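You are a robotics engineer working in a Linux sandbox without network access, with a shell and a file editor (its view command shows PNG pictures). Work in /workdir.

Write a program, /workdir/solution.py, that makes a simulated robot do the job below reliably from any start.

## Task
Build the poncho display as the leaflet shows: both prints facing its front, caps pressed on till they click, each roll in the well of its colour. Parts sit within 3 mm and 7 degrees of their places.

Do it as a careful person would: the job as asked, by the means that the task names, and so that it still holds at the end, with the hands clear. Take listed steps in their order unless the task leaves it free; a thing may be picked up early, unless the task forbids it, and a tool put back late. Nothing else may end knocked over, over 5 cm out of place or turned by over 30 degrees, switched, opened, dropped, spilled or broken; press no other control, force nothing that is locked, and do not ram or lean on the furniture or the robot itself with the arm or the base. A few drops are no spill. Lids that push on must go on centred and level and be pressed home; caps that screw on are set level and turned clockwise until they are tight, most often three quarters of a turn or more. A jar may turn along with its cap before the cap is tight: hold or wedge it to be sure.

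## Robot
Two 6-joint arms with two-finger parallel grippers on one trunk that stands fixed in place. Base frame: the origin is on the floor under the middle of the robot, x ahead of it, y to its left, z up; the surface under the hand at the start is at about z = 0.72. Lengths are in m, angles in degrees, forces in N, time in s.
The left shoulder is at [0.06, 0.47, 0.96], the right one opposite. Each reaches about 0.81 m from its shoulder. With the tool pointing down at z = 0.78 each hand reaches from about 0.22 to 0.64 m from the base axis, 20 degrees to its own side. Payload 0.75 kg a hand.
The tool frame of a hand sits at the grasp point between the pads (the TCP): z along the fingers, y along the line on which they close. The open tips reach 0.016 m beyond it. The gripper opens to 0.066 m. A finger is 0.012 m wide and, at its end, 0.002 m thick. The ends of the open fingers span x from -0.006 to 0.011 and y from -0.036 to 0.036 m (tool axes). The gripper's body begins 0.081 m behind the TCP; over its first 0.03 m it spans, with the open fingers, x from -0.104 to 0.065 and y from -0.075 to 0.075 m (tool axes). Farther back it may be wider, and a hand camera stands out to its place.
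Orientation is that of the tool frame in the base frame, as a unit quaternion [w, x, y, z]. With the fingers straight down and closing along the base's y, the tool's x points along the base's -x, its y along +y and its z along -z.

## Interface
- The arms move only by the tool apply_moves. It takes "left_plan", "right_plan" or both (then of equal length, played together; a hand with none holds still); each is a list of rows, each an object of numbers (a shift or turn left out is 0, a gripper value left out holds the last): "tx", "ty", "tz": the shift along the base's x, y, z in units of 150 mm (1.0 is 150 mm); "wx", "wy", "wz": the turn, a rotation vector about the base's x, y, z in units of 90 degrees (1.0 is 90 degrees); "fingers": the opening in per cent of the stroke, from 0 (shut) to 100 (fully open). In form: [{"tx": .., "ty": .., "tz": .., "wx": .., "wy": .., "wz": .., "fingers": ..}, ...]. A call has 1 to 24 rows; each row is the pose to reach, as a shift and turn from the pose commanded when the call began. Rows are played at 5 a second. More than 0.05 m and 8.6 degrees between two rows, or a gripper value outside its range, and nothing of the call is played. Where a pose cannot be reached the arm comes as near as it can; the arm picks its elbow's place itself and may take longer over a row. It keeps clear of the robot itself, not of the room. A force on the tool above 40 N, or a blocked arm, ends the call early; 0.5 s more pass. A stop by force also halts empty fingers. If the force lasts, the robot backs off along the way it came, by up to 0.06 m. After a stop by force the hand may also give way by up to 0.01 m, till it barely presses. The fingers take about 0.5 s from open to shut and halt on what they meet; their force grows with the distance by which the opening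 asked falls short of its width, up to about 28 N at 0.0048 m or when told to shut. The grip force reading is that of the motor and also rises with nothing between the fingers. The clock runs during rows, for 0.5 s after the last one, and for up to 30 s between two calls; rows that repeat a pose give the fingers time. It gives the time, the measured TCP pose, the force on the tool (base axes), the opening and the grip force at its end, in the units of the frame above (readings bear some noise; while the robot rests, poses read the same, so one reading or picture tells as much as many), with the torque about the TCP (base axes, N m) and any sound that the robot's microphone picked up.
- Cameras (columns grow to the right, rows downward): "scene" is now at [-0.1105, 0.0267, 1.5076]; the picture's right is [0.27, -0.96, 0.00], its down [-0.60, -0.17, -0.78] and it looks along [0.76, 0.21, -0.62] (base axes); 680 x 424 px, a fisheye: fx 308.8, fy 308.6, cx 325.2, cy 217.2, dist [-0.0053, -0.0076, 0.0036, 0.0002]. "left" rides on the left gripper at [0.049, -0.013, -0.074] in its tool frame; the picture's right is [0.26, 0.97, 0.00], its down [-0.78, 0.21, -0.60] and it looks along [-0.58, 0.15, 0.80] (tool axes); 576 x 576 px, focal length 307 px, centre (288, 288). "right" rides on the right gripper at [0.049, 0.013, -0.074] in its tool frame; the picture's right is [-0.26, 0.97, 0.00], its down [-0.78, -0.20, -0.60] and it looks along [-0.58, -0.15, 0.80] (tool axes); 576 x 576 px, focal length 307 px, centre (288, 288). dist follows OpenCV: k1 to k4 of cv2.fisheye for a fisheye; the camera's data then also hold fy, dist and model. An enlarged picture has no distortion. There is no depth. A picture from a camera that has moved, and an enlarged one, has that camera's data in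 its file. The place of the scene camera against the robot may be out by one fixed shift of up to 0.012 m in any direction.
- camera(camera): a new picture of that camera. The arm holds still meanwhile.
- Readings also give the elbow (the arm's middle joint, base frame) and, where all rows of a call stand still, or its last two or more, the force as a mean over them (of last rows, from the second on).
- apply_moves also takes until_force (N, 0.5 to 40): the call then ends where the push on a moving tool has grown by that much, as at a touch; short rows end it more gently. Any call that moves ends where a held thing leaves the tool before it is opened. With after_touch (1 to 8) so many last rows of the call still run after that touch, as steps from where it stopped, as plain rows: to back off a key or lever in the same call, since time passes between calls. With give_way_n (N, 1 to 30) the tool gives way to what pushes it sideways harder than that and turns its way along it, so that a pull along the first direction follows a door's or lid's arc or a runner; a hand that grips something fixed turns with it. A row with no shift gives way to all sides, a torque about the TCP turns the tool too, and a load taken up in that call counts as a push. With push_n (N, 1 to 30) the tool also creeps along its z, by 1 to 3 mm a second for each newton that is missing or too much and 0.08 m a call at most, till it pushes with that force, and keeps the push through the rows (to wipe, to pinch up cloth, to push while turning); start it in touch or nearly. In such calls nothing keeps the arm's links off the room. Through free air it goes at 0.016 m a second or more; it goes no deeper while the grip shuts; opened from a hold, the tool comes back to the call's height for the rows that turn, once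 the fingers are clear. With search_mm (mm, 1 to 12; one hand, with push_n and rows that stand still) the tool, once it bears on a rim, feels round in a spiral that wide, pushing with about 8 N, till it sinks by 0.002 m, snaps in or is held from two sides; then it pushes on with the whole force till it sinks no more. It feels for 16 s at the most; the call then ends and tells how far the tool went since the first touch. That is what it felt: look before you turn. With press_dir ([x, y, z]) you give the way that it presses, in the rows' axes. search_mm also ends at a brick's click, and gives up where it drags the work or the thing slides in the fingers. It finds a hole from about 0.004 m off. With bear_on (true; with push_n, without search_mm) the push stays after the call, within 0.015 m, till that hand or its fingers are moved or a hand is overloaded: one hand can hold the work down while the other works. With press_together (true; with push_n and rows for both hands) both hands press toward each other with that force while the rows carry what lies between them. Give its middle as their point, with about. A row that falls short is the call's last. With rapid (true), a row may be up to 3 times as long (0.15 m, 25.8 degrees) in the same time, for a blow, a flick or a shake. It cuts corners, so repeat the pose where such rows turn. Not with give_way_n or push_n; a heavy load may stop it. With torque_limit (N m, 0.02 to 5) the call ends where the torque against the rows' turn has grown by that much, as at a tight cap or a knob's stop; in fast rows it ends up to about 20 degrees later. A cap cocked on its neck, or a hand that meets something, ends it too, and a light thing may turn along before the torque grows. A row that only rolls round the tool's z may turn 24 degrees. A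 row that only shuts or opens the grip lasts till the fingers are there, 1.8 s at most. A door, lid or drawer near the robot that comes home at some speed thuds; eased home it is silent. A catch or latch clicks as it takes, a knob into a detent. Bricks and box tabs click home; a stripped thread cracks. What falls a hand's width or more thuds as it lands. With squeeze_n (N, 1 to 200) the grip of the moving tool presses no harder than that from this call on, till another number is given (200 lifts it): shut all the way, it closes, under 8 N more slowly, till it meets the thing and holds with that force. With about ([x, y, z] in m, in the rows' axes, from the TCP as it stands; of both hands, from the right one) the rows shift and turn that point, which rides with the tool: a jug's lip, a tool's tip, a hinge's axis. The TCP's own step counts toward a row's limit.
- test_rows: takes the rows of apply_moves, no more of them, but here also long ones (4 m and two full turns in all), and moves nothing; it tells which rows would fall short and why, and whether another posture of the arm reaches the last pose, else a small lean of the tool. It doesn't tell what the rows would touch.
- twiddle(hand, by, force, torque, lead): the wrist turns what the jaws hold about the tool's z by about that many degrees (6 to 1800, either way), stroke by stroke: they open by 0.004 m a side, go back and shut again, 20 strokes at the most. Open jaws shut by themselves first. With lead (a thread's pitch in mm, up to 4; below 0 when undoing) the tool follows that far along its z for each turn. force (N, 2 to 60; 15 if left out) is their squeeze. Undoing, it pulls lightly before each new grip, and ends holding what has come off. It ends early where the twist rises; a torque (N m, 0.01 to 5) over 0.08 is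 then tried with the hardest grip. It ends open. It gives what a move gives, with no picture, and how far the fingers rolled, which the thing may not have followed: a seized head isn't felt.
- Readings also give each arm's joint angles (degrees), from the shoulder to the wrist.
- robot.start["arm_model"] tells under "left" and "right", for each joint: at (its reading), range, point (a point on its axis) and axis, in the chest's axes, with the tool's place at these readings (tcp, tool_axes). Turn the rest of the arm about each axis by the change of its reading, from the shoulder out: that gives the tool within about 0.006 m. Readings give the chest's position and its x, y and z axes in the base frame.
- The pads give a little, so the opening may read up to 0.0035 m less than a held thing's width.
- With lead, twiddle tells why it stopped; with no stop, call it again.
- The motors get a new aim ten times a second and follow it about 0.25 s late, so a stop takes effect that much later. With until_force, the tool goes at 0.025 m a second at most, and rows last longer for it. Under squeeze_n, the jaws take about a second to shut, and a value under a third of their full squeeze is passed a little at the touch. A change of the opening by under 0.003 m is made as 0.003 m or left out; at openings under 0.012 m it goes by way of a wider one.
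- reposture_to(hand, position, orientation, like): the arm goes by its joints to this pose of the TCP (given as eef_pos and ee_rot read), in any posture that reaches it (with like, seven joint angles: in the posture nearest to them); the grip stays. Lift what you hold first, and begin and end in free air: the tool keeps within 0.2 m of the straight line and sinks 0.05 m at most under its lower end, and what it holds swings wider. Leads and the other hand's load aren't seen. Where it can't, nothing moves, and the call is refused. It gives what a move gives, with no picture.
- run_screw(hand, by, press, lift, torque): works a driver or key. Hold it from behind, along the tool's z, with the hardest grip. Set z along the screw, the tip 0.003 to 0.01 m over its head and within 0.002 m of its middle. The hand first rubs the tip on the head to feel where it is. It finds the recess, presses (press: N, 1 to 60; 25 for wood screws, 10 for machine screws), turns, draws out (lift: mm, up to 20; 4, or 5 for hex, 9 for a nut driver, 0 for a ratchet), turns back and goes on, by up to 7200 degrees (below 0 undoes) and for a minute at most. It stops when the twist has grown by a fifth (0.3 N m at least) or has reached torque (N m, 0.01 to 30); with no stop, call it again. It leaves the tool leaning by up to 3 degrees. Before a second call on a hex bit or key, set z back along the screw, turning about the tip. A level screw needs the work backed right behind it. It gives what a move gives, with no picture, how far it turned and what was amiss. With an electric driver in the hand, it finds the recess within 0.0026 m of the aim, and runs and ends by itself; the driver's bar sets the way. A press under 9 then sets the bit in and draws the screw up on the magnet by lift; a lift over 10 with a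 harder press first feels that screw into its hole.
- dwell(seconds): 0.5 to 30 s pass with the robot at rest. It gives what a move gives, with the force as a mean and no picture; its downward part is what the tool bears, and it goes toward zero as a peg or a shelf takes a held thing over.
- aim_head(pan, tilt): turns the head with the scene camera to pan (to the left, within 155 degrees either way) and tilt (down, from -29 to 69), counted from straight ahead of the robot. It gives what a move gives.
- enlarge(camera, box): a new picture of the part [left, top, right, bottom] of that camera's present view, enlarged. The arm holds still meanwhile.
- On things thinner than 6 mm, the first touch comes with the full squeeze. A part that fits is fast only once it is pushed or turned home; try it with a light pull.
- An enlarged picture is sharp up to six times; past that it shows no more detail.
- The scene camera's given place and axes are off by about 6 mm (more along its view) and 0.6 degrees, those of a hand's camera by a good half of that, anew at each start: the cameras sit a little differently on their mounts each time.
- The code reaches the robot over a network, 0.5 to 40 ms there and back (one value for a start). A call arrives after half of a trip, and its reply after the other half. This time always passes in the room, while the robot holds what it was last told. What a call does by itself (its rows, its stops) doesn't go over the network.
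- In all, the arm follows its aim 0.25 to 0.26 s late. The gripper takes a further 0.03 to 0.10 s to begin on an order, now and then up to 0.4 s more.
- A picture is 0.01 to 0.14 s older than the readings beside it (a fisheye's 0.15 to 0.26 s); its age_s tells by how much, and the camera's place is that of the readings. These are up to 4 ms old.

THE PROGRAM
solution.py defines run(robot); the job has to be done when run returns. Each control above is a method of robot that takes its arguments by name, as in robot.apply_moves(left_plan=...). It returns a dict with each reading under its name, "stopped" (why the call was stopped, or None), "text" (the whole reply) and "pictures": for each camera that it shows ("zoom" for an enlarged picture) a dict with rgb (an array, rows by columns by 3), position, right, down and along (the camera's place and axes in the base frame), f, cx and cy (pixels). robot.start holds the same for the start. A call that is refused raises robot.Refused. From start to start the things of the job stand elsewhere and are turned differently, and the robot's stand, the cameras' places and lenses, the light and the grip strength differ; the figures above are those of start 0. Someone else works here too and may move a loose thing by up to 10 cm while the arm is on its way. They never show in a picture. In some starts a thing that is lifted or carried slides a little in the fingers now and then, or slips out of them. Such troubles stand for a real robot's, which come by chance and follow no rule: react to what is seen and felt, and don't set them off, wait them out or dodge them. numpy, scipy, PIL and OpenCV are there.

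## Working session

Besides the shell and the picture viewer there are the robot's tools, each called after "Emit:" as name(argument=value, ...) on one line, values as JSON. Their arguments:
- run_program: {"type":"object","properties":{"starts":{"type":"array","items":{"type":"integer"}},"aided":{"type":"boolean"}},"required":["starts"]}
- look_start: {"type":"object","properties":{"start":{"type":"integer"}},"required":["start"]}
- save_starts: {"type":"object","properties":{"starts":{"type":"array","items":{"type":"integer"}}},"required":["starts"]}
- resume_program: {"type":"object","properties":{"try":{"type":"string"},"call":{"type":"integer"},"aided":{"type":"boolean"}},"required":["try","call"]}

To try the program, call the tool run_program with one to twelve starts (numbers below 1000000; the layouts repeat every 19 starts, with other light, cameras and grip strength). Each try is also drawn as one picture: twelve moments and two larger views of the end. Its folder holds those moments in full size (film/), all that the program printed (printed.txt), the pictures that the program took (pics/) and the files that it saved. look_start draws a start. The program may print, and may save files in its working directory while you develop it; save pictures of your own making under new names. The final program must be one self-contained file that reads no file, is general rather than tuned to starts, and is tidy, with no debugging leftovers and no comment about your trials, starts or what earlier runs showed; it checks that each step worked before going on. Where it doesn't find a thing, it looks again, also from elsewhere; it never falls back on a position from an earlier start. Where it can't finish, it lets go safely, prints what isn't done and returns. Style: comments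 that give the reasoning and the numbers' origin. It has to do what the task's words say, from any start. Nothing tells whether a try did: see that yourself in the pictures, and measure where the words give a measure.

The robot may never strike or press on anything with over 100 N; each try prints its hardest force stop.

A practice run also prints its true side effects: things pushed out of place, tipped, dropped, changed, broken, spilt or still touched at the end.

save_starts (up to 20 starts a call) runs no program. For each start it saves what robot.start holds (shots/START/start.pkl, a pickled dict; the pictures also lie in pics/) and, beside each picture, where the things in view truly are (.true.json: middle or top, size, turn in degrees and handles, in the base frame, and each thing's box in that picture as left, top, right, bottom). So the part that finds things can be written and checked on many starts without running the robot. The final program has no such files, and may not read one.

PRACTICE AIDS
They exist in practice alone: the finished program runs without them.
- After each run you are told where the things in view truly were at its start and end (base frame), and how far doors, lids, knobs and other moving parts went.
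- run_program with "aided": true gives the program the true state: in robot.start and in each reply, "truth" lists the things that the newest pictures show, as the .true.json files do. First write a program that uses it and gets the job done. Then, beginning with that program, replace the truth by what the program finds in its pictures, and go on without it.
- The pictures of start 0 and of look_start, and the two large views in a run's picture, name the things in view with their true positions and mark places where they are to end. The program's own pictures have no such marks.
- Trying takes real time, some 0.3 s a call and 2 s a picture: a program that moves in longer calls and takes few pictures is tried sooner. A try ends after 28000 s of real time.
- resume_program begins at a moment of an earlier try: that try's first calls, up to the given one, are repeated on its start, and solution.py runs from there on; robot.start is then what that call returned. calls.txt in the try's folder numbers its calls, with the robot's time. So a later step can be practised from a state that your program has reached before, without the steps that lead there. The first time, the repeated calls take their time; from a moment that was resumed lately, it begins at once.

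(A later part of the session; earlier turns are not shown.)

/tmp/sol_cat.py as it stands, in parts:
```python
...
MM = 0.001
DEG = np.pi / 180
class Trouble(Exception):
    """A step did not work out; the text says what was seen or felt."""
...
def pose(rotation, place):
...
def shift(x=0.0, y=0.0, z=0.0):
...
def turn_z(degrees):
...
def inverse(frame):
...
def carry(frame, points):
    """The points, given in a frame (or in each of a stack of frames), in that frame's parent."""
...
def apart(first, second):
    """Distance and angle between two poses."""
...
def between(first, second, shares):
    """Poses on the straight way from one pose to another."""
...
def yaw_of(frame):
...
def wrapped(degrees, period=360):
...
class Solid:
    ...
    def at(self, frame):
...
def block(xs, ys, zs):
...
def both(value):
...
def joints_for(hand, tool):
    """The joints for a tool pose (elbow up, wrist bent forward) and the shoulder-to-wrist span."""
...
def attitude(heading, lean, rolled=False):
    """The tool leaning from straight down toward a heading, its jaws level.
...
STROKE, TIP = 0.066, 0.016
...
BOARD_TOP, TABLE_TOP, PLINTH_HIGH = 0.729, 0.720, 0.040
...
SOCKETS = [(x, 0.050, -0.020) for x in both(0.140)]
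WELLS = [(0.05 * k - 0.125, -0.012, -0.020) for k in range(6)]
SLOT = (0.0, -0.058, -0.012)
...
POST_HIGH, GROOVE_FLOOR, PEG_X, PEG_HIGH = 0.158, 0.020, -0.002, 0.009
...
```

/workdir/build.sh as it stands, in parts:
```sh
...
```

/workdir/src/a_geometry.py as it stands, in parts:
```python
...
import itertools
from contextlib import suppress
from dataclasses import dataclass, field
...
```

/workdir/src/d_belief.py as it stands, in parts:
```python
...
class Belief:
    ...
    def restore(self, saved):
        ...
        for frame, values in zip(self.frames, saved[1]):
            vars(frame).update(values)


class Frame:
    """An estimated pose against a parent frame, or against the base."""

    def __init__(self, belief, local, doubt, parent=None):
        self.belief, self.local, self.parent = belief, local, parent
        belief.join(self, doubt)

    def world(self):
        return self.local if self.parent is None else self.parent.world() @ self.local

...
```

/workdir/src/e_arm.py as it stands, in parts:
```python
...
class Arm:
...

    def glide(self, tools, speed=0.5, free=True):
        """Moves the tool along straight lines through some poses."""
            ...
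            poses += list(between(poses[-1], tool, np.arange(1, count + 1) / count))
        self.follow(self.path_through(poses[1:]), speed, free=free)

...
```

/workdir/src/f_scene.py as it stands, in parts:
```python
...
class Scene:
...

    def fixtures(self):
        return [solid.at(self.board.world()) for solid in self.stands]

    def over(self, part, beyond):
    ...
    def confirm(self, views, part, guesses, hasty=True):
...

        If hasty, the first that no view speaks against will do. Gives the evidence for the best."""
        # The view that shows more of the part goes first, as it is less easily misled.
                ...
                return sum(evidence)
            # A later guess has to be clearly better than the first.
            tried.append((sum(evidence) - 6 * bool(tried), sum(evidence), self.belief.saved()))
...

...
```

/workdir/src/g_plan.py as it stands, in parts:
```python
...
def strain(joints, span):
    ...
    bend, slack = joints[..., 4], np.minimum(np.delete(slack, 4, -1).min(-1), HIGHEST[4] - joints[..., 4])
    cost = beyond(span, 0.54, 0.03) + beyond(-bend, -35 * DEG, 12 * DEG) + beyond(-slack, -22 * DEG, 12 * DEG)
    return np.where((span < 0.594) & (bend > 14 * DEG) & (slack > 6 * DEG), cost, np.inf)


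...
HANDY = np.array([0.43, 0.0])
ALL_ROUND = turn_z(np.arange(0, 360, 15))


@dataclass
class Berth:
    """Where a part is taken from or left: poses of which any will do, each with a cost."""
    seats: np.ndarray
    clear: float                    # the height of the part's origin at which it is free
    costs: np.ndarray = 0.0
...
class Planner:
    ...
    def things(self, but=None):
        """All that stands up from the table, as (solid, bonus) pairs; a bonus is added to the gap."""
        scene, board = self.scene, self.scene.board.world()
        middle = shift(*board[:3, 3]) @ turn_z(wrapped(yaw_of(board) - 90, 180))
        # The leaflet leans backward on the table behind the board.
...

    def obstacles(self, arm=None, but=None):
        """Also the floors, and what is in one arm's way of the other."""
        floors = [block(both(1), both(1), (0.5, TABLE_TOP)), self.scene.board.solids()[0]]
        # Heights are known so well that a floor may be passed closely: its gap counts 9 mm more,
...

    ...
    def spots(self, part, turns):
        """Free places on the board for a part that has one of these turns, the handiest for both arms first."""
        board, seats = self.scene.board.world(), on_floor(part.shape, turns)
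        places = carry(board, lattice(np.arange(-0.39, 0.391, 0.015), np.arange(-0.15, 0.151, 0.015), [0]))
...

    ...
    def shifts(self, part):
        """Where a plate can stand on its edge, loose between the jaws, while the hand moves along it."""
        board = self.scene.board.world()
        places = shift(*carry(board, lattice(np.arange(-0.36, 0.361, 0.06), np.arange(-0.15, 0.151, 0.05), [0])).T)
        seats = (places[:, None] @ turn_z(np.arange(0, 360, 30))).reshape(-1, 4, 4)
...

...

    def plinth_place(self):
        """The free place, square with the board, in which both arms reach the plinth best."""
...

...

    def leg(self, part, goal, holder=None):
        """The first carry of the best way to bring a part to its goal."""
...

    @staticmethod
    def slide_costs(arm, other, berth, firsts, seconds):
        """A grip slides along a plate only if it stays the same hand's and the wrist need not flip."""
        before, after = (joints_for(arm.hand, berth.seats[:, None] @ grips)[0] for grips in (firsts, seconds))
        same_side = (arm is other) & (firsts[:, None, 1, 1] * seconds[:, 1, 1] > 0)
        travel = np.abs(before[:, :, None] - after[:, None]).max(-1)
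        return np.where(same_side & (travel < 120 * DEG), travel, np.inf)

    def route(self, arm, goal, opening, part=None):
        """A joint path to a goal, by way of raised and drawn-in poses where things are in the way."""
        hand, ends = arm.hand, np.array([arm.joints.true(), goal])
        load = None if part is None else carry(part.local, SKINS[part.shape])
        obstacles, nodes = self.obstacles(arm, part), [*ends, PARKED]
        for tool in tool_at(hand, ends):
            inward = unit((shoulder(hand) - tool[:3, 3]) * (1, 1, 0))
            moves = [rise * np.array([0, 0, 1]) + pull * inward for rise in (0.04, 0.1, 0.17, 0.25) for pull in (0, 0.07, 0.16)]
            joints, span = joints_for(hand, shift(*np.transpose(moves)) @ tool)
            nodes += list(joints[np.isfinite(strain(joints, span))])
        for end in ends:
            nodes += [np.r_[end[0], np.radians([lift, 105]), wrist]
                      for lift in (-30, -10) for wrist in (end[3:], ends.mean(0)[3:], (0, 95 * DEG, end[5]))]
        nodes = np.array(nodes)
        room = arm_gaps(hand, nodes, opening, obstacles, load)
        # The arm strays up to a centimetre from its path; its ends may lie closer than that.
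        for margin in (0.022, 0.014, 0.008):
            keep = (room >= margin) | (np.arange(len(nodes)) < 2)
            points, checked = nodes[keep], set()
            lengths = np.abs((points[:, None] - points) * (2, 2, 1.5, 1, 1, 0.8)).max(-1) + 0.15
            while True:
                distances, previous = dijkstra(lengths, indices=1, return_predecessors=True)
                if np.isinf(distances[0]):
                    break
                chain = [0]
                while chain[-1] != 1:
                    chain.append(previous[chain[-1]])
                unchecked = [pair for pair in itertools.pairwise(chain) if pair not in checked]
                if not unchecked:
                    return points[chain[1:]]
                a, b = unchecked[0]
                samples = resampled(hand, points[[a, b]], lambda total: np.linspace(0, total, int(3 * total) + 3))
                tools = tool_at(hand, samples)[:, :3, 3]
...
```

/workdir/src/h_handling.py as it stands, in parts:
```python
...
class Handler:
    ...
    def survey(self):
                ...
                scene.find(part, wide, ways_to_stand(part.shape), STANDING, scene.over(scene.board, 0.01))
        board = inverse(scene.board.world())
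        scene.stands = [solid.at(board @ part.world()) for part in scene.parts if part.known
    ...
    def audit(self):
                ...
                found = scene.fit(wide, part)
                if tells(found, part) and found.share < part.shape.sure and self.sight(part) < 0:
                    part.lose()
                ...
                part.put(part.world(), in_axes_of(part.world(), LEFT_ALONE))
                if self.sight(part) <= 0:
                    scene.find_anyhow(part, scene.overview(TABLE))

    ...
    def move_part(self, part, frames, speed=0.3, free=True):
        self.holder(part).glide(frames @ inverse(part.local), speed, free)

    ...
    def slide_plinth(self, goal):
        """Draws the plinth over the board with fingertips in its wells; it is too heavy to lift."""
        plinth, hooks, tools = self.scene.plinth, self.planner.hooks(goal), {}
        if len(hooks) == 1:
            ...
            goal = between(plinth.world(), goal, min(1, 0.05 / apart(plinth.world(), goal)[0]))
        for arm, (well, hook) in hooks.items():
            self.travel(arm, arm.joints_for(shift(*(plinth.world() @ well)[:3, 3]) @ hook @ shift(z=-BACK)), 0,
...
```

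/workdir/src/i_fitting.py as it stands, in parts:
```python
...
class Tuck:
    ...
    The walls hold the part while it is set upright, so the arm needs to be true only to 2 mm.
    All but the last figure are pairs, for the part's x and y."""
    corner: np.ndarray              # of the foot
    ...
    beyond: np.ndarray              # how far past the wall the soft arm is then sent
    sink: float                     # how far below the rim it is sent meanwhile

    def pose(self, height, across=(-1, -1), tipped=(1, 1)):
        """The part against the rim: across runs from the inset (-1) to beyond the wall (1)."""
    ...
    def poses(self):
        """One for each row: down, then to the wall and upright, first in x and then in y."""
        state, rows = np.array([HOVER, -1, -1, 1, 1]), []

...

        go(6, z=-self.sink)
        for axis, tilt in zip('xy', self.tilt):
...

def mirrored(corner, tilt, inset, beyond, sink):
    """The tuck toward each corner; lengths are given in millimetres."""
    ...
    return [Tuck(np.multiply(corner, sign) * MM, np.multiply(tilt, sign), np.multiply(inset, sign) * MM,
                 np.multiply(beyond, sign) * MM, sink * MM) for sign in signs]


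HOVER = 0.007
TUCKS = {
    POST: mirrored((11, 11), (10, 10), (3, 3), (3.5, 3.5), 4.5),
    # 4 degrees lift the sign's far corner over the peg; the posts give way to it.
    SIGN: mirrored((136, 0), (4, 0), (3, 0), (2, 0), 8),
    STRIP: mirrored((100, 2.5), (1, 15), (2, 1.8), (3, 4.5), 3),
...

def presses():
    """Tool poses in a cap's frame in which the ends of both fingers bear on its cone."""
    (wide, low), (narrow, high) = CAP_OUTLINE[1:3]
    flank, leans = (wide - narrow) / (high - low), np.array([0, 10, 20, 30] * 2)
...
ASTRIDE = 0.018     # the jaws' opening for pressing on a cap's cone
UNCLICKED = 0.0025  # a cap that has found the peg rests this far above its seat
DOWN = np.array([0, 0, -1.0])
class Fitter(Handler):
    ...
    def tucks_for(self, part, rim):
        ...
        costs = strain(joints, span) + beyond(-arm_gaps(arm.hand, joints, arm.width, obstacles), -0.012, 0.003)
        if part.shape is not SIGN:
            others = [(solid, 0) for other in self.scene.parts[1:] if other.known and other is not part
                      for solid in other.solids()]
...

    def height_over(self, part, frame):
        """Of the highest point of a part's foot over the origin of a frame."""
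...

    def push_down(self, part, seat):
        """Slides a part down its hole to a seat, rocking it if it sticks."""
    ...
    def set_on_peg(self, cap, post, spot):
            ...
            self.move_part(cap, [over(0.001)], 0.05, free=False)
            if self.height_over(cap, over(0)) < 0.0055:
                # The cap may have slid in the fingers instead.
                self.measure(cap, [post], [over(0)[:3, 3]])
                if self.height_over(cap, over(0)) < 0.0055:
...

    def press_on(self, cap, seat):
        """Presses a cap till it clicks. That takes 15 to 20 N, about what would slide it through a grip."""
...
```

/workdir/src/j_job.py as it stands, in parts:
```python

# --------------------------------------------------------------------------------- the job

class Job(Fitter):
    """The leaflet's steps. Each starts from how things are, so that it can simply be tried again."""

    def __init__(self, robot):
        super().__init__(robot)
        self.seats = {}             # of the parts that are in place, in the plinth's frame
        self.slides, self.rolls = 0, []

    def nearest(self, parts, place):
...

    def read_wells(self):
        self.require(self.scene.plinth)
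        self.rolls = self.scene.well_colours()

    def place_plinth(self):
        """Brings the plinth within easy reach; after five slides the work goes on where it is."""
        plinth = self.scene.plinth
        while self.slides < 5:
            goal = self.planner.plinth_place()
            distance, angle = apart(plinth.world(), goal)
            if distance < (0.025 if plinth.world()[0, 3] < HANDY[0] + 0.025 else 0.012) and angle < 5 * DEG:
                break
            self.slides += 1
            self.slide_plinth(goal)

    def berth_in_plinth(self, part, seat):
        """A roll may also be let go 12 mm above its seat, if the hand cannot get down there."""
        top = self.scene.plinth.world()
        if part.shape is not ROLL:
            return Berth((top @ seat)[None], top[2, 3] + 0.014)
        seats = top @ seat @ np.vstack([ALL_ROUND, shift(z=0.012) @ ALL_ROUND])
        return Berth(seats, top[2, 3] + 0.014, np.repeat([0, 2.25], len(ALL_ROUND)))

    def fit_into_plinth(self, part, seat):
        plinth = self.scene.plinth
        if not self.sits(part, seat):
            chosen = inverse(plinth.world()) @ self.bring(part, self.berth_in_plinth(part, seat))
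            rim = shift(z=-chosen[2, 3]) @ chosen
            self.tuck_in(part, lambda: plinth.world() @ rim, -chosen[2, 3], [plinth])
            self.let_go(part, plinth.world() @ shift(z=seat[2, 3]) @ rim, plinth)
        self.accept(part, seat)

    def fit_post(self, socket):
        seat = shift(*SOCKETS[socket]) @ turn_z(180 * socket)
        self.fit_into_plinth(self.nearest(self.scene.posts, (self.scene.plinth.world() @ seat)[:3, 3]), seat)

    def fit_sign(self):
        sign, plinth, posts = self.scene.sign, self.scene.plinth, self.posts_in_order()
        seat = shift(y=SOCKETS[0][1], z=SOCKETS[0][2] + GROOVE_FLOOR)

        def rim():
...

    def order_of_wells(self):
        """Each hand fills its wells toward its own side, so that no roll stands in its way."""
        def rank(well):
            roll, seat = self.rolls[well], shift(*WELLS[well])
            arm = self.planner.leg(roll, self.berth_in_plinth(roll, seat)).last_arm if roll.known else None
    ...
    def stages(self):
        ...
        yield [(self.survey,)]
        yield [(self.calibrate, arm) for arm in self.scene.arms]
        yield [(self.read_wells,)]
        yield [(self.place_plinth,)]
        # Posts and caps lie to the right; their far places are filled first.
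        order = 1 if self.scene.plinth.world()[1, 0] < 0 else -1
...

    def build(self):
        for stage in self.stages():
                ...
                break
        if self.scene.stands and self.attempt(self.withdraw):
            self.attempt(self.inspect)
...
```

View /workdir/pics/m.png

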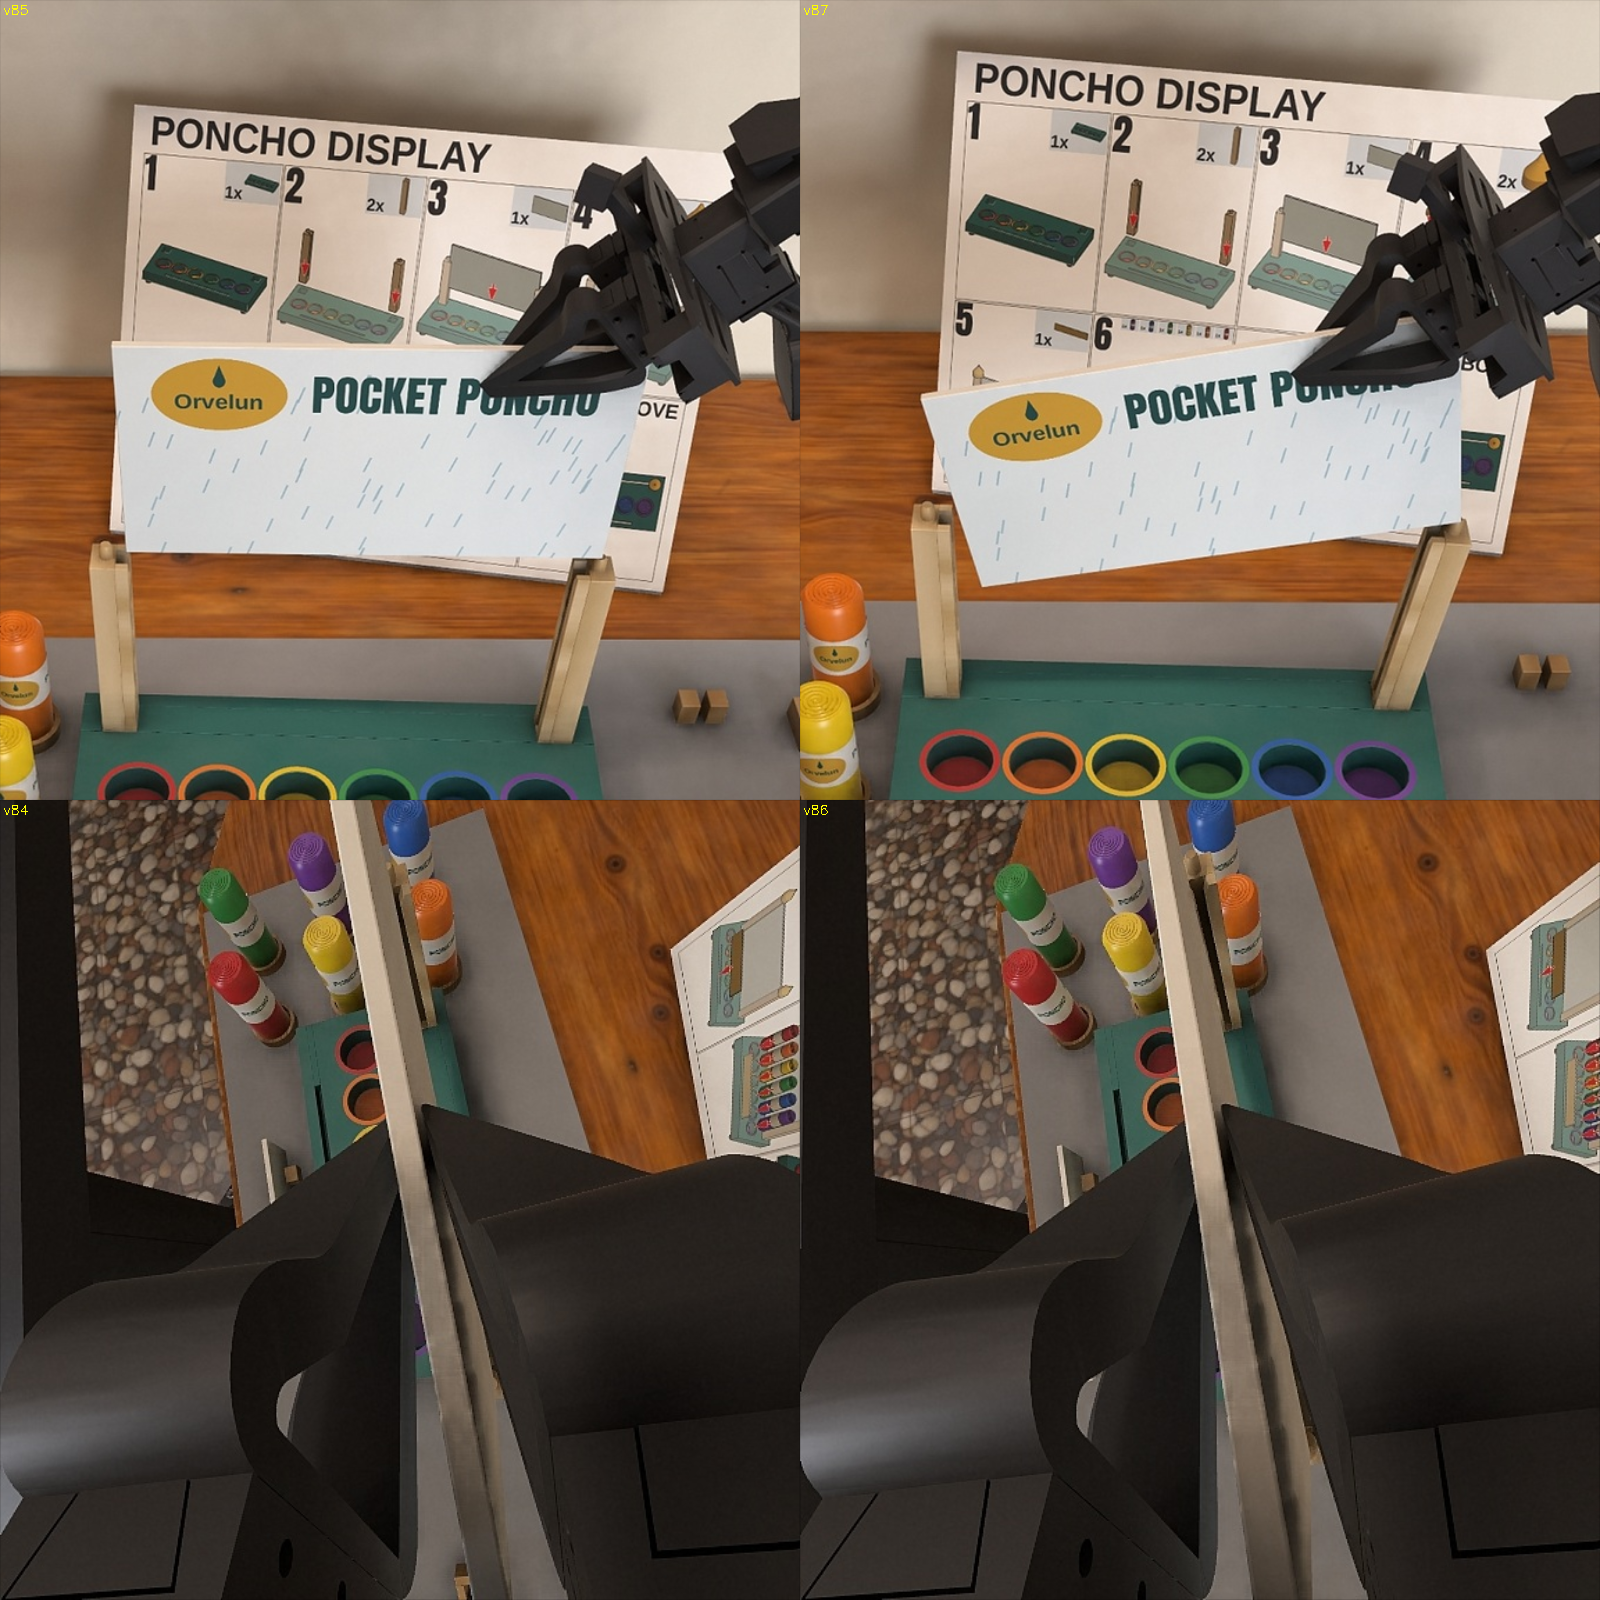

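```bash
cd /workdir && python3 -c "
from PIL import Image
a=Image.open('runs/014_start35/film.png'); b=Image.open('runs/014_start19/film.png'); print(a.size)
w,h=a.size
im=Image.new('RGB',(w,2*(h-int(h*.6))))
im.paste(a.crop((0,int(h*.6),w,h)),(0,0)); im.paste(b.crop((0,int(h*.6),w,h)),(0,h-int(h*.6))); im.save('pics/m.png')"; for s in 19 22 23 24 26 33 35 37; do echo "$s: $(grep -h 'CONFIRM.*grip' runs/014_start$s/dev.txt | sed 's/.*CONFIRM \([a-z]*\).* grip \[\(x[-0-9]*\) \(z[0-9]*\) lean\([0-9]*\).*/\1 \2\3l\4/' | uniq | tr '\n' ',' | cut -c1-620)"; done
```

```text
(1280, 1000)
19: post x1z145l59,post x-0z144l60,post x0z69l49,post x0z70l49,post x0z70l50,sign x-0z120l11,sign x-2z120l11,sign x-45z120l33,sign x-44z120l33,cap x1z20l50,cap x0z21l10,strip x0z33l0,strip x1z34l0,strip x-53z33l44,strip x-53z32l44,yellow x-1z61l0,yellow x-0z75l40,orange x1z61l14,orange x-3z78l52,orange x-3z78l51,red x-0z61l39,red x-0z75l40,green x0z74l39,green x1z74l39,blue x0z78l52,purple x0z62l39,purple x1z61l39,
22: post x-1z144l72,post x-1z146l72,post x0z89l25,post x0z88l25,post x0z88l26,sign x-22z120l0,sign x-23z126l3,sign x-45z120l33,sign x-46z119l33,sign x-45z119l33,cap x-0z20l10,cap x-0z20l11,cap x1z16l0,
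23: post x0z89l50,post x0z92l48,post x0z91l49,post x-0z91l51,post x0z69l60,post x0z69l59,sign x69z120l55,sign x69z119l55,sign x68z119l55,sign x69z120l55,cap x1z21l29,cap x0z21l30,cap x1z22l20,cap x0z22l20,cap x1z22l20,cap x-0z21l20,strip x-1z33l33,strip x-0z33l33,strip x-0z32l32,strip x-1z32l32,purple x-0z62l28,purple x-1z62l40,blue x-0z91l39,blue x0z91l39,green x-0z75l40,yellow x1z86l27,yellow x1z86l28,orange x-0z87l64,orange x-0z87l63,red x0z74l76,red x0z74l75,
24: post x0z69l49,post x0z70l49,post x-0z69l49,post x-0z69l50,post x0z88l25,sign x68z120l44,sign x67z120l44,cap x-1z21l10,cap x-1z20l10,cap x1z18l10,cap x-1z20l10,cap x-0z21l11,cap x-0z20l11,strip x28z32l0,strip x28z31l0,strip x28z30l0,strip x28z30l1,purple x-0z74l64,purple x-0z74l65,blue x0z74l40,blue x-0z74l39,green x0z86l28,green x-0z86l28,yellow x-0z87l28,yellow x0z87l28,yellow x1z86l28,orange x1z75l64,red x1z63l64,
26: post x0z69l49,post x0z68l60,post x-0z68l60,post x-0z68l61,post x0z109l37,post x-0z110l37,post x-0z110l36,sign x64z120l55,sign x63z120l57,sign x62z120l57,cap x1z18l0,cap x-2z19l10,cap x0z21l20,cap x0z21l21,cap x1z22l21,strip x-0z34l1,strip x0z34l0,strip x-0z33l0,purple x0z62l40,purple x-0z62l40,blue x-0z87l27,blue x-0z87l28,green x0z87l27,green x0z89l27,green x0z89l26,yellow x0z75l14,yellow x0z75l15,orange x-0z75l52,orange x-0z75l51,red x-0z62l52,
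33: post x-1z130l59,post x-1z90l60,post x-1z92l62,post x0z89l37,post x0z88l37,sign x0z119l0,sign x-0z119l0,sign x-67z119l44,sign x-68z120l44,cap x0z17l0,cap x-1z22l30,cap x-1z21l30,cap x-0z21l20,cap x-0z21l21,
35: post x1z70l49,post x-0z70l60,post x-0z69l60,post x-0z70l62,post x0z109l25,post x0z110l24,sign x69z120l44,sign x70z120l48,sign x70z119l58,sign x70z118l59,cap x1z20l11,cap x1z19l10,cap x2z20l10,cap x2z21l10,cap x-0z20l10,strip x-26z33l0,strip x-26z32l0,strip x-26z32l1,purple x-0z75l64,blue x0z75l40,green x0z86l27,green x1z92l26,green x1z92l25,yellow x1z87l27,yellow x2z91l26,orange x-0z75l64,orange x0z75l64,orange x-0z74l64,red x-0z76l76,
37: post x0z68l49,post x0z69l49,post x0z91l49,post x0z92l49,post x0z93l49,post x0z70l60,sign x69z120l44,sign x69z120l48,sign x68z120l59,sign x70z117l60,sign x72z117l71,sign x70z115l71,sign x70z115l72,sign x70z115l73,sign x70z115l75,sign x70z115l77,sign x70z114l78,sign x70z115l76,sign x70z115l75,cap x1z20l51,cap x1z20l50,cap x1z20l49,cap x0z22l11,strip x0z34l1,strip x1z32l1,strip x1z33l1,strip x1z32l1,strip x1z33l1,strip x1z32l1,blue x0z61l15,blue x-0z63l28,blue x-1z63l28,purple x0z61l15,purple x-0z62l64,purple x-0z62l63,green x0z76l40,green x1z79l39,yellow x0z75l40,yellow x0z82l40,orange x1z63l27,orange x1z63l28,red 
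```

View /workdir/pics/m.png

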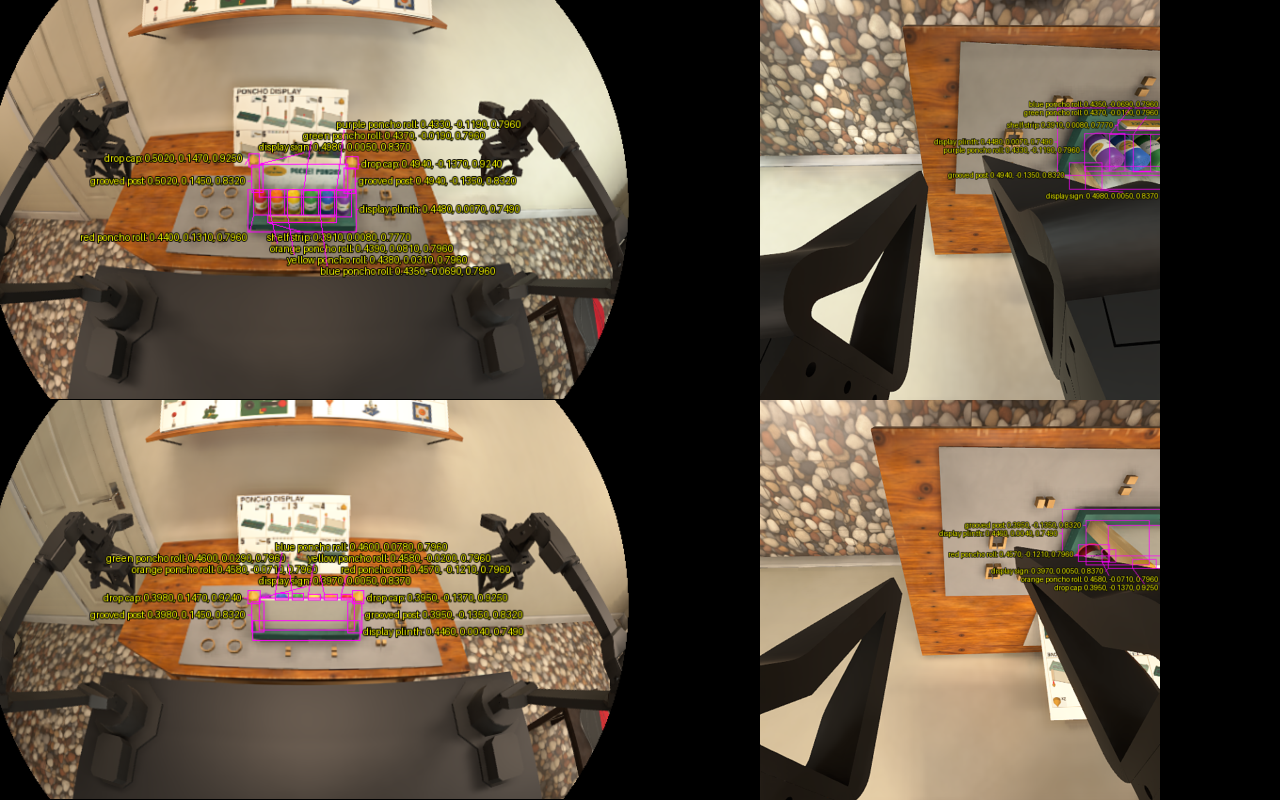

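```bash
cd /workdir && cat > a9.py <<'EOF'
import re,glob,collections,numpy as np,sys
H=collections.defaultdict(list)
for f in glob.glob(f'runs/{sys.argv[1]}_start*/dev.txt'):
    step=0; audit=None
    for l in open(f):
        if 'STEP' in l: step=int(l.split('STEP')[1].split()[0]); audit=None; continue
        m=re.search(r'fit v(\d+) (\w) (.*) n=(\d+) share=([\d.]+)',l)
        if m and step>1 and int(m[4])>=25:
            H[(m[3].split()[-1],'head' if m[2]=='s' else 'hand')].append(float(m[5]))
bins=[0,.3,.4,.45,.5,.55,.6,.65,.7,.75,.8,1.01]; print(' '*18,bins)
for k in sorted(H): print(f'{str(k):20s}',np.histogram(H[k],bins)[0])
EOF
python3 a9.py 014
```

```text
                   [0, 0.3, 0.4, 0.45, 0.5, 0.55, 0.6, 0.65, 0.7, 0.75, 0.8, 1.01]
('board', 'head')    [1 0 0 0 0 0 0 0 0 0 1]
('cap', 'hand')      [  2   0   0   0   0   0   0   0   6  24 126]
('cap', 'head')      [ 7  0  0  4  1  0  0  1  0  4 75]
('plinth', 'hand')   [  0   0   0   0   0   0   0   0   3   7 250]
('plinth', 'head')   [  0   0   0   3   3  39  37  26  33   4 456]
('post', 'hand')     [  0   1   1   0   3   7  20  24  36  51 276]
('post', 'head')     [  2   2   5   2  10  14  14  34  59  44 208]
('roll', 'hand')     [  0   0   0   0   1   1   0   5  42 140 135]
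('roll', 'head')     [  9   9  16  42   5   3   1  12  20  97 199]
('sign', 'hand')     [  0   0   0   0   1   0   2   1   0   0 120]
('sign', 'head')     [  3   3   0   3   0   1   0   0   0   1 125]
('strip', 'hand')    [ 0  0  0  0  0  0  0  0  0  0 72]
('strip', 'head')    [ 0  1  0  0  1  0  0  0  0  1 79]
```

```bash
cd /workdir && rm -rf src_014 && cp -r src src_014 && cat > /tmp/ed.py <<'EOF'
import sys
def sub(f, old, new, count=1):
    p=f'/workdir/src/{f}'; import glob; p=glob.glob(p+'*')[0]
    s=open(p).read()
    assert s.count(old)>=1, (f, old[:60])
    assert count==0 or s.count(old)==count, (f, s.count(old), old[:60])
    open(p,'w').write(s.replace(old,new))
def between_(f, start, end, new):
    import glob; p=glob.glob(f'/workdir/src/{f}*')[0]; s=open(p).read()
    assert s.count(start)==1,(f,start,s.count(start))
    a=s.index(start); b=s.index(end,a) if end else len(s)
    open(p,'w').write(s[:a]+new+s[b:])
EOF
cat > /tmp/e1.py <<'EOF'
import sys; sys.path.insert(0,'/tmp')
from ed import *
sub('a_','from contextlib import suppress','from contextlib import contextmanager, suppress')
sub('d_','''            vars(frame).update(values)

''','''            vars(frame).update(values)

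    @contextmanager
    def supposing(self):
        """Whatever is moved within this context goes back to where it was."""
        before = self.saved()
        try:
            yield
        finally:
            self.restore(before)

''')
# scene
sub('f_','''    def fixtures(self):
        return [solid.at(self.board.world()) for solid in self.stands]
''','''    def deck(self):
        """The board's pose for planning: it lies level, even where its estimate does not."""
        board = self.board.world()
        return shift(*board[:2, 3], BOARD_TOP) @ turn_z(yaw_of(board))

    def fixtures(self):
        return [solid.at(self.deck()) for solid in self.stands]
''')
between_('f_','        If hasty, the first that','            # A later guess','''        If hasty, the first that the views clearly bear out will do. Gives the evidence for the best."""
        # The view that shows more of the part goes first, as it is less easily misled.
        counts = {view: self.in_sight(view, part) for view in views}
        views, before, tried = sorted(views, key=counts.get, reverse=True), self.belief.saved(), []
        for change, doubt in guesses:
            part.move(change)
            part.unsettle(doubt)
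            evidence = [self.observe(view, part) for view in views]
            clear = any(each > 0.3 * (1 - part.shape.sure) * counts[view] for view, each in zip(views, evidence))
            if hasty and min(evidence) >= 0 and (clear or not any(evidence) and not tried):
                return sum(evidence)
''')
# planner
sub('g_','''    cost = beyond(span, 0.54, 0.03) + beyond(-bend, -35 * DEG, 12 * DEG) + beyond(-slack, -22 * DEG, 12 * DEG)
    return np.where((span < 0.594) & (bend > 14 * DEG) & (slack > 6 * DEG), cost, np.inf)''',
'''    cost = (beyond(span, 0.54, 0.03) + beyond(-bend, -35 * DEG, 12 * DEG)
            + beyond(-slack, -22 * DEG, 12 * DEG) + beyond(-slack, -7 * DEG, 1 * DEG))
    return np.where((span < 0.594) & (bend > 14 * DEG) & (slack > 3 * DEG), cost, np.inf)''')
sub('g_','''        scene, board = self.scene, self.scene.board.world()
        middle''','''        scene, board = self.scene, self.scene.deck()
        middle''')
sub('g_','self.scene.board.solids()[0]]','BOARD.solids[0].at(self.scene.deck())]')
sub('g_','board, seats = self.scene.board.world(), on_floor','board, seats = self.scene.deck(), on_floor')
sub('g_','''        board = self.scene.board.world()
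        places = shift''','''        board = self.scene.deck()
        places = shift''')
between_('g_','    def plinth_place(self):','    def leg(self','''    def plinth_places(self):
        """Places, square with the board, to which the plinth can be slid; the handiest first."""
        scene, now, board = self.scene, self.scene.plinth.world(), self.scene.deck()
        upright = shift(z=now[2, 3] - BOARD_TOP) @ turn_z(180 * round((yaw_of(now) - yaw_of(board)) / 180))
        offsets = lattice(np.arange(-0.15, 0.151, 0.005), np.arange(-0.095, 0.096, 0.005), [0])
        places, given = board @ shift(*offsets.T) @ upright, []
        loose = [solid for part in scene.parts[1:] if part.known and part.parent is None for solid in part.solids()]
        obstacles = [(solid, 0) for solid in loose + scene.fixtures()]
        margin = min(gaps(now[None], PLINTH_SKIN, obstacles)[0], 0.006) - 0.002
        for place in sorted(places[gaps(places, PLINTH_SKIN, obstacles) > 0.013], key=remoteness):
            if (all(apart(place, other)[0] > 0.012 for other in given)
                    and gaps(between(now, place, np.linspace(0, 1, 12)), PLINTH_SKIN, obstacles).min() > margin):
                given.append(place)
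                yield place

    def hook(self, arm, well, goal, shared):
        """The cost and the turn of the tool with which shut fingers best follow a well to the goal."""
        plinth, leans = self.scene.plinth, np.array(list(itertools.product(range(0, 360, 15), (10, 22, 34, 44), (0, 1))))
        # The pads' middle crosses the rim in the well's middle, with the tips 13 mm below it.
        hooks = attitude(*leans.T) @ shift(-0.0025, 0, 0.013 / np.cos(leans[:, 1] * DEG) - TIP)
        # Where both hands pull, each keeps to its own half of the plinth.
        other_half = [block((0, -3 * well[0, 3]), both(0.3), (0, 0.4))] * shared
        worst, frames = np.zeros(len(hooks)), between(plinth.world(), goal, np.linspace(0, 1, 5))
        with self.scene.belief.supposing():
            for plinth.local in frames:
                obstacles = self.obstacles(but=plinth) + [(solid.at(plinth.local), 0.006) for solid in other_half]
                for back in (0, BACK):
                    joints, span = joints_for(arm.hand, shift(*(plinth.local @ well)[:3, 3]) @ hooks @ shift(z=-back))
                    cost = strain(joints, span)
                    open_ = np.isfinite(cost + worst)
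                    if open_.any():
                        cost[open_] += tightness(arm_gaps(arm.hand, joints[open_], 0, obstacles))
                    worst = np.maximum(worst, cost)
        costs = worst + (leans[:, 1] / 30) ** 2 + 0.2 * leans[:, 2]
        return costs.min(), hooks[costs.argmin()]

    def hooks(self, goal):
        """How far toward a goal the plinth can be drawn in one go, and the well and hook of each hand."""
        (left, right), now = self.scene.arms, self.scene.plinth.world()
        wells = sorted((shift(x, y) for x, y, _ in WELLS), key=lambda well: -(now @ well)[1, 3])

        def best(choices, end, shared):
            hooks = [(*self.hook(arm, wells[k], end, shared), arm, wells[k]) for arm, k in choices]
            cost, hook, arm, well = hooks[np.argmin([each[0] + rank for rank, each in enumerate(hooks)])]
            return {arm: (well, hook)} if np.isfinite(cost) else {}

        for end in (goal, between(now, goal, 0.5)):
            hooks = best([(left, 0), (left, 1)], end, True) | best([(right, 5), (right, 4)], end, True)
            if len(hooks) == 2:
                return end, hooks
        # One hand alone cannot steer it, so it only brings it 5 cm toward the other's reach.
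        end = between(now, goal, min(1, 0.05 / apart(now, goal)[0]))
        hooks = best([(right, 2), (left, 3), (right, 3), (left, 2)], end, False)
        if not hooks:
            raise Trouble('no hand reaches the plinth')
        return end, hooks

''')
sub('g_','''ALL_ROUND = turn_z(np.arange(0, 360, 15))

''','''ALL_ROUND = turn_z(np.arange(0, 360, 15))


def remoteness(place):
    """The cost of a place of the plinth, on the scale of strain()."""
    return np.sum(((place[:2, 3] - HANDY) / (0.05, 0.07)) ** 2)

''')
# handling
sub('h_','board = inverse(scene.board.world())','board = inverse(scene.deck())')
sub('h_','''                if tells(found, part) and found.share < part.shape.sure and self.sight(part) < 0:''',
'''                # So wide a view shows fewer of a part's edges.
                if tells(found, part) and found.share < 0.8 * part.shape.sure and self.sight(part) < 0:''')
sub('h_','''                if self.sight(part) <= 0:
                    scene.find_anyhow''','''                if self.sight(part) < 12:
                    scene.find_anyhow''')
between_('h_','        plinth, hooks, tools = self.scene.plinth','        for arm, (well, hook) in hooks.items():','''        plinth, (goal, hooks), tools = self.scene.plinth, self.planner.hooks(goal), {}
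''')
sub('e_','''    def glide(self, tools, speed=0.5, free=True):''','''    def glide(self, tools, speed=0.5, opening=None, free=True):''')
sub('e_','self.follow(self.path_through(poses[1:]), speed, free=free)','self.follow(self.path_through(poses[1:]), speed, opening, free)')
sub('h_','glide(frames @ inverse(part.local), speed, free)','glide(frames @ inverse(part.local), speed, free=free)')
# fitting
sub('i_','All but the last figure are pairs','All but the last two figures are pairs')
sub('i_','''    sink: float                     # how far below the rim it is sent meanwhile
''','''    sink: float                     # how far below the rim it is sent meanwhile
    hover: float                    # how far above the rim it starts
''')
sub('i_','np.array([HOVER, -1, -1, 1, 1])','np.array([self.hover, -1, -1, 1, 1])')
sub('i_','go(6, z=-self.sink)','go(round((self.hover + self.sink) / 0.002), z=-self.sink)')
sub('i_','def mirrored(corner, tilt, inset, beyond, sink):','def mirrored(corner, tilt, inset, beyond, sink, hover=7):')
sub('i_','sink * MM) for sign in signs]','sink * MM, hover * MM) for sign in signs]')
sub('i_','HOVER = 0.007\n','')
sub('i_','''    # 4 degrees lift the sign's far corner over the peg; the posts give way to it.
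    SIGN: mirrored((136, 0), (4, 0), (3, 0), (2, 0), 8),''','''    # The sign starts clear of the pegs, and 5 degrees keep its other corner so; the posts give way to it.
    SIGN: mirrored((136, 0), (5, 0), (3, 0), (2, 0), 8, hover=15),''')
sub('i_','''

def presses():''','''# Where the hand cannot get lower, these may be let go so far above their seats and slide down.
# The second figure is the height that costs as much as a slight strain.
RELEASES = {ROLL: (np.array([0, 0.012]), 0.008), SIGN: (np.linspace(0, 0.06, 5), 0.025)}


def berth_in_hole(part, rim, depth, turns):
    """The berth in a hole, from the part's pose with its foot at the rim."""
    heights, scale = RELEASES.get(part.shape, (np.zeros(1), 1))
    seats = (shift(z=heights - depth)[:, None] @ rim @ turns).reshape(-1, 4, 4)
    return Berth(seats, rim[2, 3] + TUCKS[part.shape][0].hover + 0.007, np.repeat((heights / scale) ** 2, len(turns)))


def presses():''')
sub('i_','''        if part.shape is not SIGN:
            others''','''        if part.shape is SIGN:
            # A touch at the end that is nearer to the grip would add to the twist of its weight.
            costs += [1.5 * (tuck.corner[0] * grip[0, 3] > 0) for tuck in tucks]
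        else:
            others''')
between_('i_','    def height_over(self','    def push_down(self','''    @staticmethod
    def foot_in(frame, part):
        corners = part.shape.solids[0].corners
        return carry(inverse(frame) @ part.world(), corners[corners[:, 2] < MM])

    def height_over(self, part, frame):
        """Of the highest point of a part's foot over the origin of a frame."""
        return self.foot_in(frame, part)[:, 2].max()

    def hover(self, part, rim, tuck, targets):
        """Holds a part where a tuck starts, and does so again if it is not where it was believed."""
        for _ in range(3):
            self.move_part(part, [rim() @ tuck.pose(tuck.hover + above) for above in (0.005, 0)], free=False)
            believed = self.foot_in(rim(), part)
            self.measure(part, targets)
            if np.abs(self.foot_in(rim(), part) - believed).max() < 0.003:
                return
            self.move_part(part, [shift(z=0.008) @ part.world()], free=False)

    def tuck_in(self, part, rim, depth, targets):
        """Puts a held part into its hole; rim() gives its upright pose with the foot at the rim."""
        arm, tucks = self.holder(part), self.tucks_for(part, rim())
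        for attempt in range(4):
            tuck = tucks[attempt // 2 % len(tucks)]
            self.hover(part, rim, tuck, targets)
            arm.run(arm.path_through(rim() @ tuck.poses() @ inverse(part.local)))
            if part.shape in PLATES:
                # With one end on the rim, a plate turns in the fingers and the arm cannot tell.
                self.measure(part, targets)
            if self.height_over(part, rim()) < -0.002 and self.push_home(part, rim, depth, targets):
                return
            lift = tuck.hover + 0.005 - self.foot_in(rim(), part)[:, 2].min()
            self.move_part(part, [shift(z=lift) @ part.world()], free=False)
        raise Trouble(f'the {part.name} does not go in')

    def push_home(self, part, rim, depth, targets):
        """Tells whether a part that seems to have entered its hole goes far enough down to be let go."""
        # How far the hand can follow it depends on the grip as it is by now.
        berth = berth_in_hole(part, rim(), depth, AS_IT_IS[None])
        costs = self.planner.costs(self.holder(part), part, berth, inverse(part.local)[None])[:, 0]
        depth = rim()[2, 3] - berth.seats[costs.argmin() if np.isfinite(costs.min()) else -1][2, 3]
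        # A short push first: a long one on a part that stands on the rim would twist it out of the grip.
        if not self.push_down(part, rim() @ shift(z=-min(depth, 0.008))):
            return False
        for _ in range(2):
            self.push_down(part, rim() @ shift(z=-depth))
            self.measure(part, targets)
            if not 0.003 < self.height_over(part, rim()) + depth < depth - 0.004:
                break
        return self.height_over(part, rim()) + depth < max(0.004, 0.25 * depth)

''')
sub('i_','''                if self.height_over(cap, over(0)) < 0.0055:
                    return self.let_go(cap, post.world() @ spot @ shift(z=UNCLICKED), post)
''','''            if self.height_over(cap, over(0)) < 0.0055 or self.has_clicked():
                return self.let_go(cap, post.world() @ spot @ shift(z=UNCLICKED), post)
''')
sub('i_','UNCLICKED = 0.0025  #','UNCLICKED = 0.0015  #')
between_('i_','    def press_on(self',None,'''    def press_on(self, cap):
        """Presses a cap home. That takes some 12 N, about what would slide it through a grip."""
        (tools, liking), choices = presses(), []
        berth = Berth(cap.world() @ ALL_ROUND, cap.world()[2, 3] + 0.025)
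        for arm in self.scene.arms:
            poses = berth.seats[:, None] @ tools
            way = np.abs(arm.joints_for(poses) - arm.joints.true()).max(-1)
            costs = self.planner.costs(arm, cap, berth, tools) + liking + way
            choices.append((costs.min(), arm, poses.reshape(-1, 4, 4)[costs.argmin()]))
        cost, arm, tool = min(choices, key=lambda choice: choice[0])
        if np.isinf(cost):
            raise Trouble('no hand can press on the cap')
        self.travel(arm, arm.joints_for(tool @ shift(z=-BACK)), CAP.opening)
        views = self.views_of(arm, cap.corners())
        self.locate([cap.parent] if cap.parent else [], views)
        self.check(cap, views, WOBBLED)
        tool = shift(*(cap.world() - berth.seats[0])[:3, 3]) @ tool
        arm.glide([shift(z=0.015) @ tool], opening=ASTRIDE)
        arm.glide([tool], 0.15, free=False)
        goal, force = arm.joints_for(tool), 0
        # It clicks a millimetre short of its seat. Fingers that sink by 8 mm have slid off the cone.
        while force < (15 if self.has_clicked() else 22) and arm.tool.world()[2, 3] > tool[2, 3] - 0.008:
            arm.run([goal] * 3, forces=np.outer(force + np.arange(1, 4), DOWN))
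            force += 3
        # The jaws open as the push ends, or the robot would take the cap for a thing that it has lost.
        with suppress(Trouble):
            arm.run([goal] * 3, ASTRIDE + 0.004, np.outer((0.5 * force, 0.15 * force, 0), DOWN))
        arm.glide([shift(z=0.035) @ tool], 0.3, CAP.opening, free=False)
''')
# job
sub('j_','''# --------------------------------------------------------------------------------- the job

''','''# --------------------------------------------------------------------------------- the job

# Seats in the plinth's frame; the grooves face each other. PEG is a cap's seat in a post's frame.
POST_SEATS = [shift(*socket) @ turn_z(180 * k) for k, socket in enumerate(SOCKETS)]
SIGN_SEAT = shift(y=SOCKETS[0][1], z=SOCKETS[0][2] + GROOVE_FLOOR)
STRIP_SEAT, ROLL_SEATS = shift(*SLOT), [shift(*well) for well in WELLS]
PEG = shift(PEG_X, 0, POST_HIGH)


''')
between_('j_','    def read_wells(self):','    def order_of_wells','''    def read_wells(self):
        self.require(self.scene.plinth)
        for arm in self.scene.arms:
            self.park(arm)
        self.rolls = self.scene.well_colours()

    def burden(self, place):
        """How hard the work is with the plinth in some place.

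        The strip counts on its own: it has to be taken from beside the sign, and its slot may be far off."""
        scene, cost = self.scene, remoteness(place) + (wrapped(yaw_of(place) - 90, 180) / 10) ** 2
        if scene.strip in self.seats or not scene.strip.known:
            return cost
        with scene.belief.supposing():
            scene.plinth.local = place
            for part, seat in zip([scene.sign, *scene.posts, *scene.caps], [SIGN_SEAT, *POST_SEATS, *POST_SEATS @ PEG]):
                part.put(place @ seat, WOBBLED)
            return cost + min(self.planner.leg(scene.strip, self.berth_in_plinth(scene.strip, STRIP_SEAT)).cost, 50)

    def place_plinth(self):
        """Brings the plinth within easy reach. Each further slide has to bring more than the one before."""
        while self.slides < 5:
            least, goal = self.burden(self.scene.plinth.world()) - 0.4 * (1 + self.slides), None
            for place in itertools.islice(self.planner.plinth_places(), 40):
                if remoteness(place) < least and (burden := self.burden(place)) < least:
                    least, goal = burden, place
            if goal is None:
                break
            self.slides += 1
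            self.slide_plinth(goal)

    def berth_in_plinth(self, part, seat):
        rim = self.scene.plinth.world() @ shift(z=-seat[2, 3]) @ seat
        return berth_in_hole(part, rim, -seat[2, 3], ALL_ROUND if part.shape.outline else AS_IT_IS[None])

    def fit_into_plinth(self, part, seat):
        plinth = self.scene.plinth
        if not self.sits(part, seat):
            chosen = self.bring(part, self.berth_in_plinth(part, seat))
            rim = shift(*seat[:2, 3]) @ turn_z(yaw_of(inverse(plinth.world()) @ chosen) if part.shape.outline
                                               else yaw_of(seat))
            self.tuck_in(part, lambda: plinth.world() @ rim, -seat[2, 3], [plinth])
            self.let_go(part, plinth.world() @ shift(z=seat[2, 3]) @ rim, plinth)
        self.accept(part, seat)

    def fit_post(self, socket):
        seat = POST_SEATS[socket]
        self.fit_into_plinth(self.nearest(self.scene.posts, (self.scene.plinth.world() @ seat)[:3, 3]), seat)

    def fit_sign(self):
        sign, plinth, posts, depth = self.scene.sign, self.scene.plinth, self.posts_in_order(), POST_HIGH - GROOVE_FLOOR

        def rim():
            tops = np.array([carry(post.world(), np.array([[0, 0, POST_HIGH]]))[0] for post in posts])
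            return shift(*tops.mean(0)) @ turn_z(np.degrees(np.arctan2(*(tops[1] - tops[0])[1::-1])))

        if not self.sits(sign, SIGN_SEAT):
            self.bring(sign, berth_in_hole(sign, rim(), depth, AS_IT_IS[None]))
            self.tuck_in(sign, rim, depth, posts)
            self.let_go(sign, plinth.world() @ SIGN_SEAT, plinth)
        self.accept(sign, SIGN_SEAT)

    def fit_cap(self, socket):
        plinth, post = self.scene.plinth, self.posts_in_order()[socket]
        top = post.world() @ PEG
        cap = self.nearest(self.scene.caps, top[:3, 3])

        def on_peg():
            return self.sits(cap, inverse(plinth.world()) @ post.world() @ PEG, above=0.006)

        if not on_peg():
            seat = self.bring(cap, Berth(top @ ALL_ROUND, top[2, 3] + PEG_HIGH + 0.014))
            self.forget_sounds()
            self.set_on_peg(cap, post, PEG @ inverse(top) @ seat)
        if not on_peg():
            raise Trouble('the cap does not sit on the peg')
        self.press_on(cap)
        if not self.has_clicked():
            cap.lose()
            raise Trouble('the cap does not click')
        self.forget_sounds()
        cap.put(post.world() @ PEG, WOBBLED, post)
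        self.seats[cap] = self.seats[post] @ PEG

    def fit_strip(self):
        self.fit_into_plinth(self.scene.strip, STRIP_SEAT)

    def fit_roll(self, well):
        self.fit_into_plinth(self.rolls[well], ROLL_SEATS[well])

''')
sub('i_','''    def press_on(self, cap):''','''    def forget_sounds(self):
        for arm in self.scene.arms:
            arm.heard = ''

    def press_on(self, cap):''')
sub('j_','roll, seat = self.rolls[well], shift(*WELLS[well])','roll, seat = self.rolls[well], ROLL_SEATS[well]')
sub('j_','''        yield [(self.calibrate, arm) for arm in self.scene.arms]
        yield [(self.read_wells,)]
''','''        yield [(self.read_wells,)]
        yield [(self.calibrate, arm) for arm in self.scene.arms]
''')
between_('j_','    def build(self):','        if self.scene.stands and self.attempt(self.withdraw):','''    def work_through(self, stage):
        """A task that fails gets a second turn after the others, which may have made room for it."""
        for _ in range(2):
            pending = []
            for task in stage:
                if not self.attempt(*task):
                    pending.append(task)
                    if not self.scene.stands or not self.attempt(self.withdraw):
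                        return False
            stage = pending
        return not stage

    def build(self):
        for stage in self.stages():
            if not self.work_through(stage):
                break
''')
EOF
python3 /tmp/e1.py && ./build.sh && sed -i 's/^_trace(Planner, .hook.*/_trace(Planner, "hook", lambda s, r, arm, well, *a: f"{arm.hand} well {well[0,3]*1e3:.0f} cost {r[0]:.1f} {_desc(r[1])}")/; s/^_trace(Planner, .plinth_place.*/_trace(Job, "burden", lambda s, r, place: f"{place[:2, 3].round(3).tolist()} {yaw_of(place):.0f} {r:.1f}")/' dev.py && nproc
```

```text
2372 solution.py
2
```

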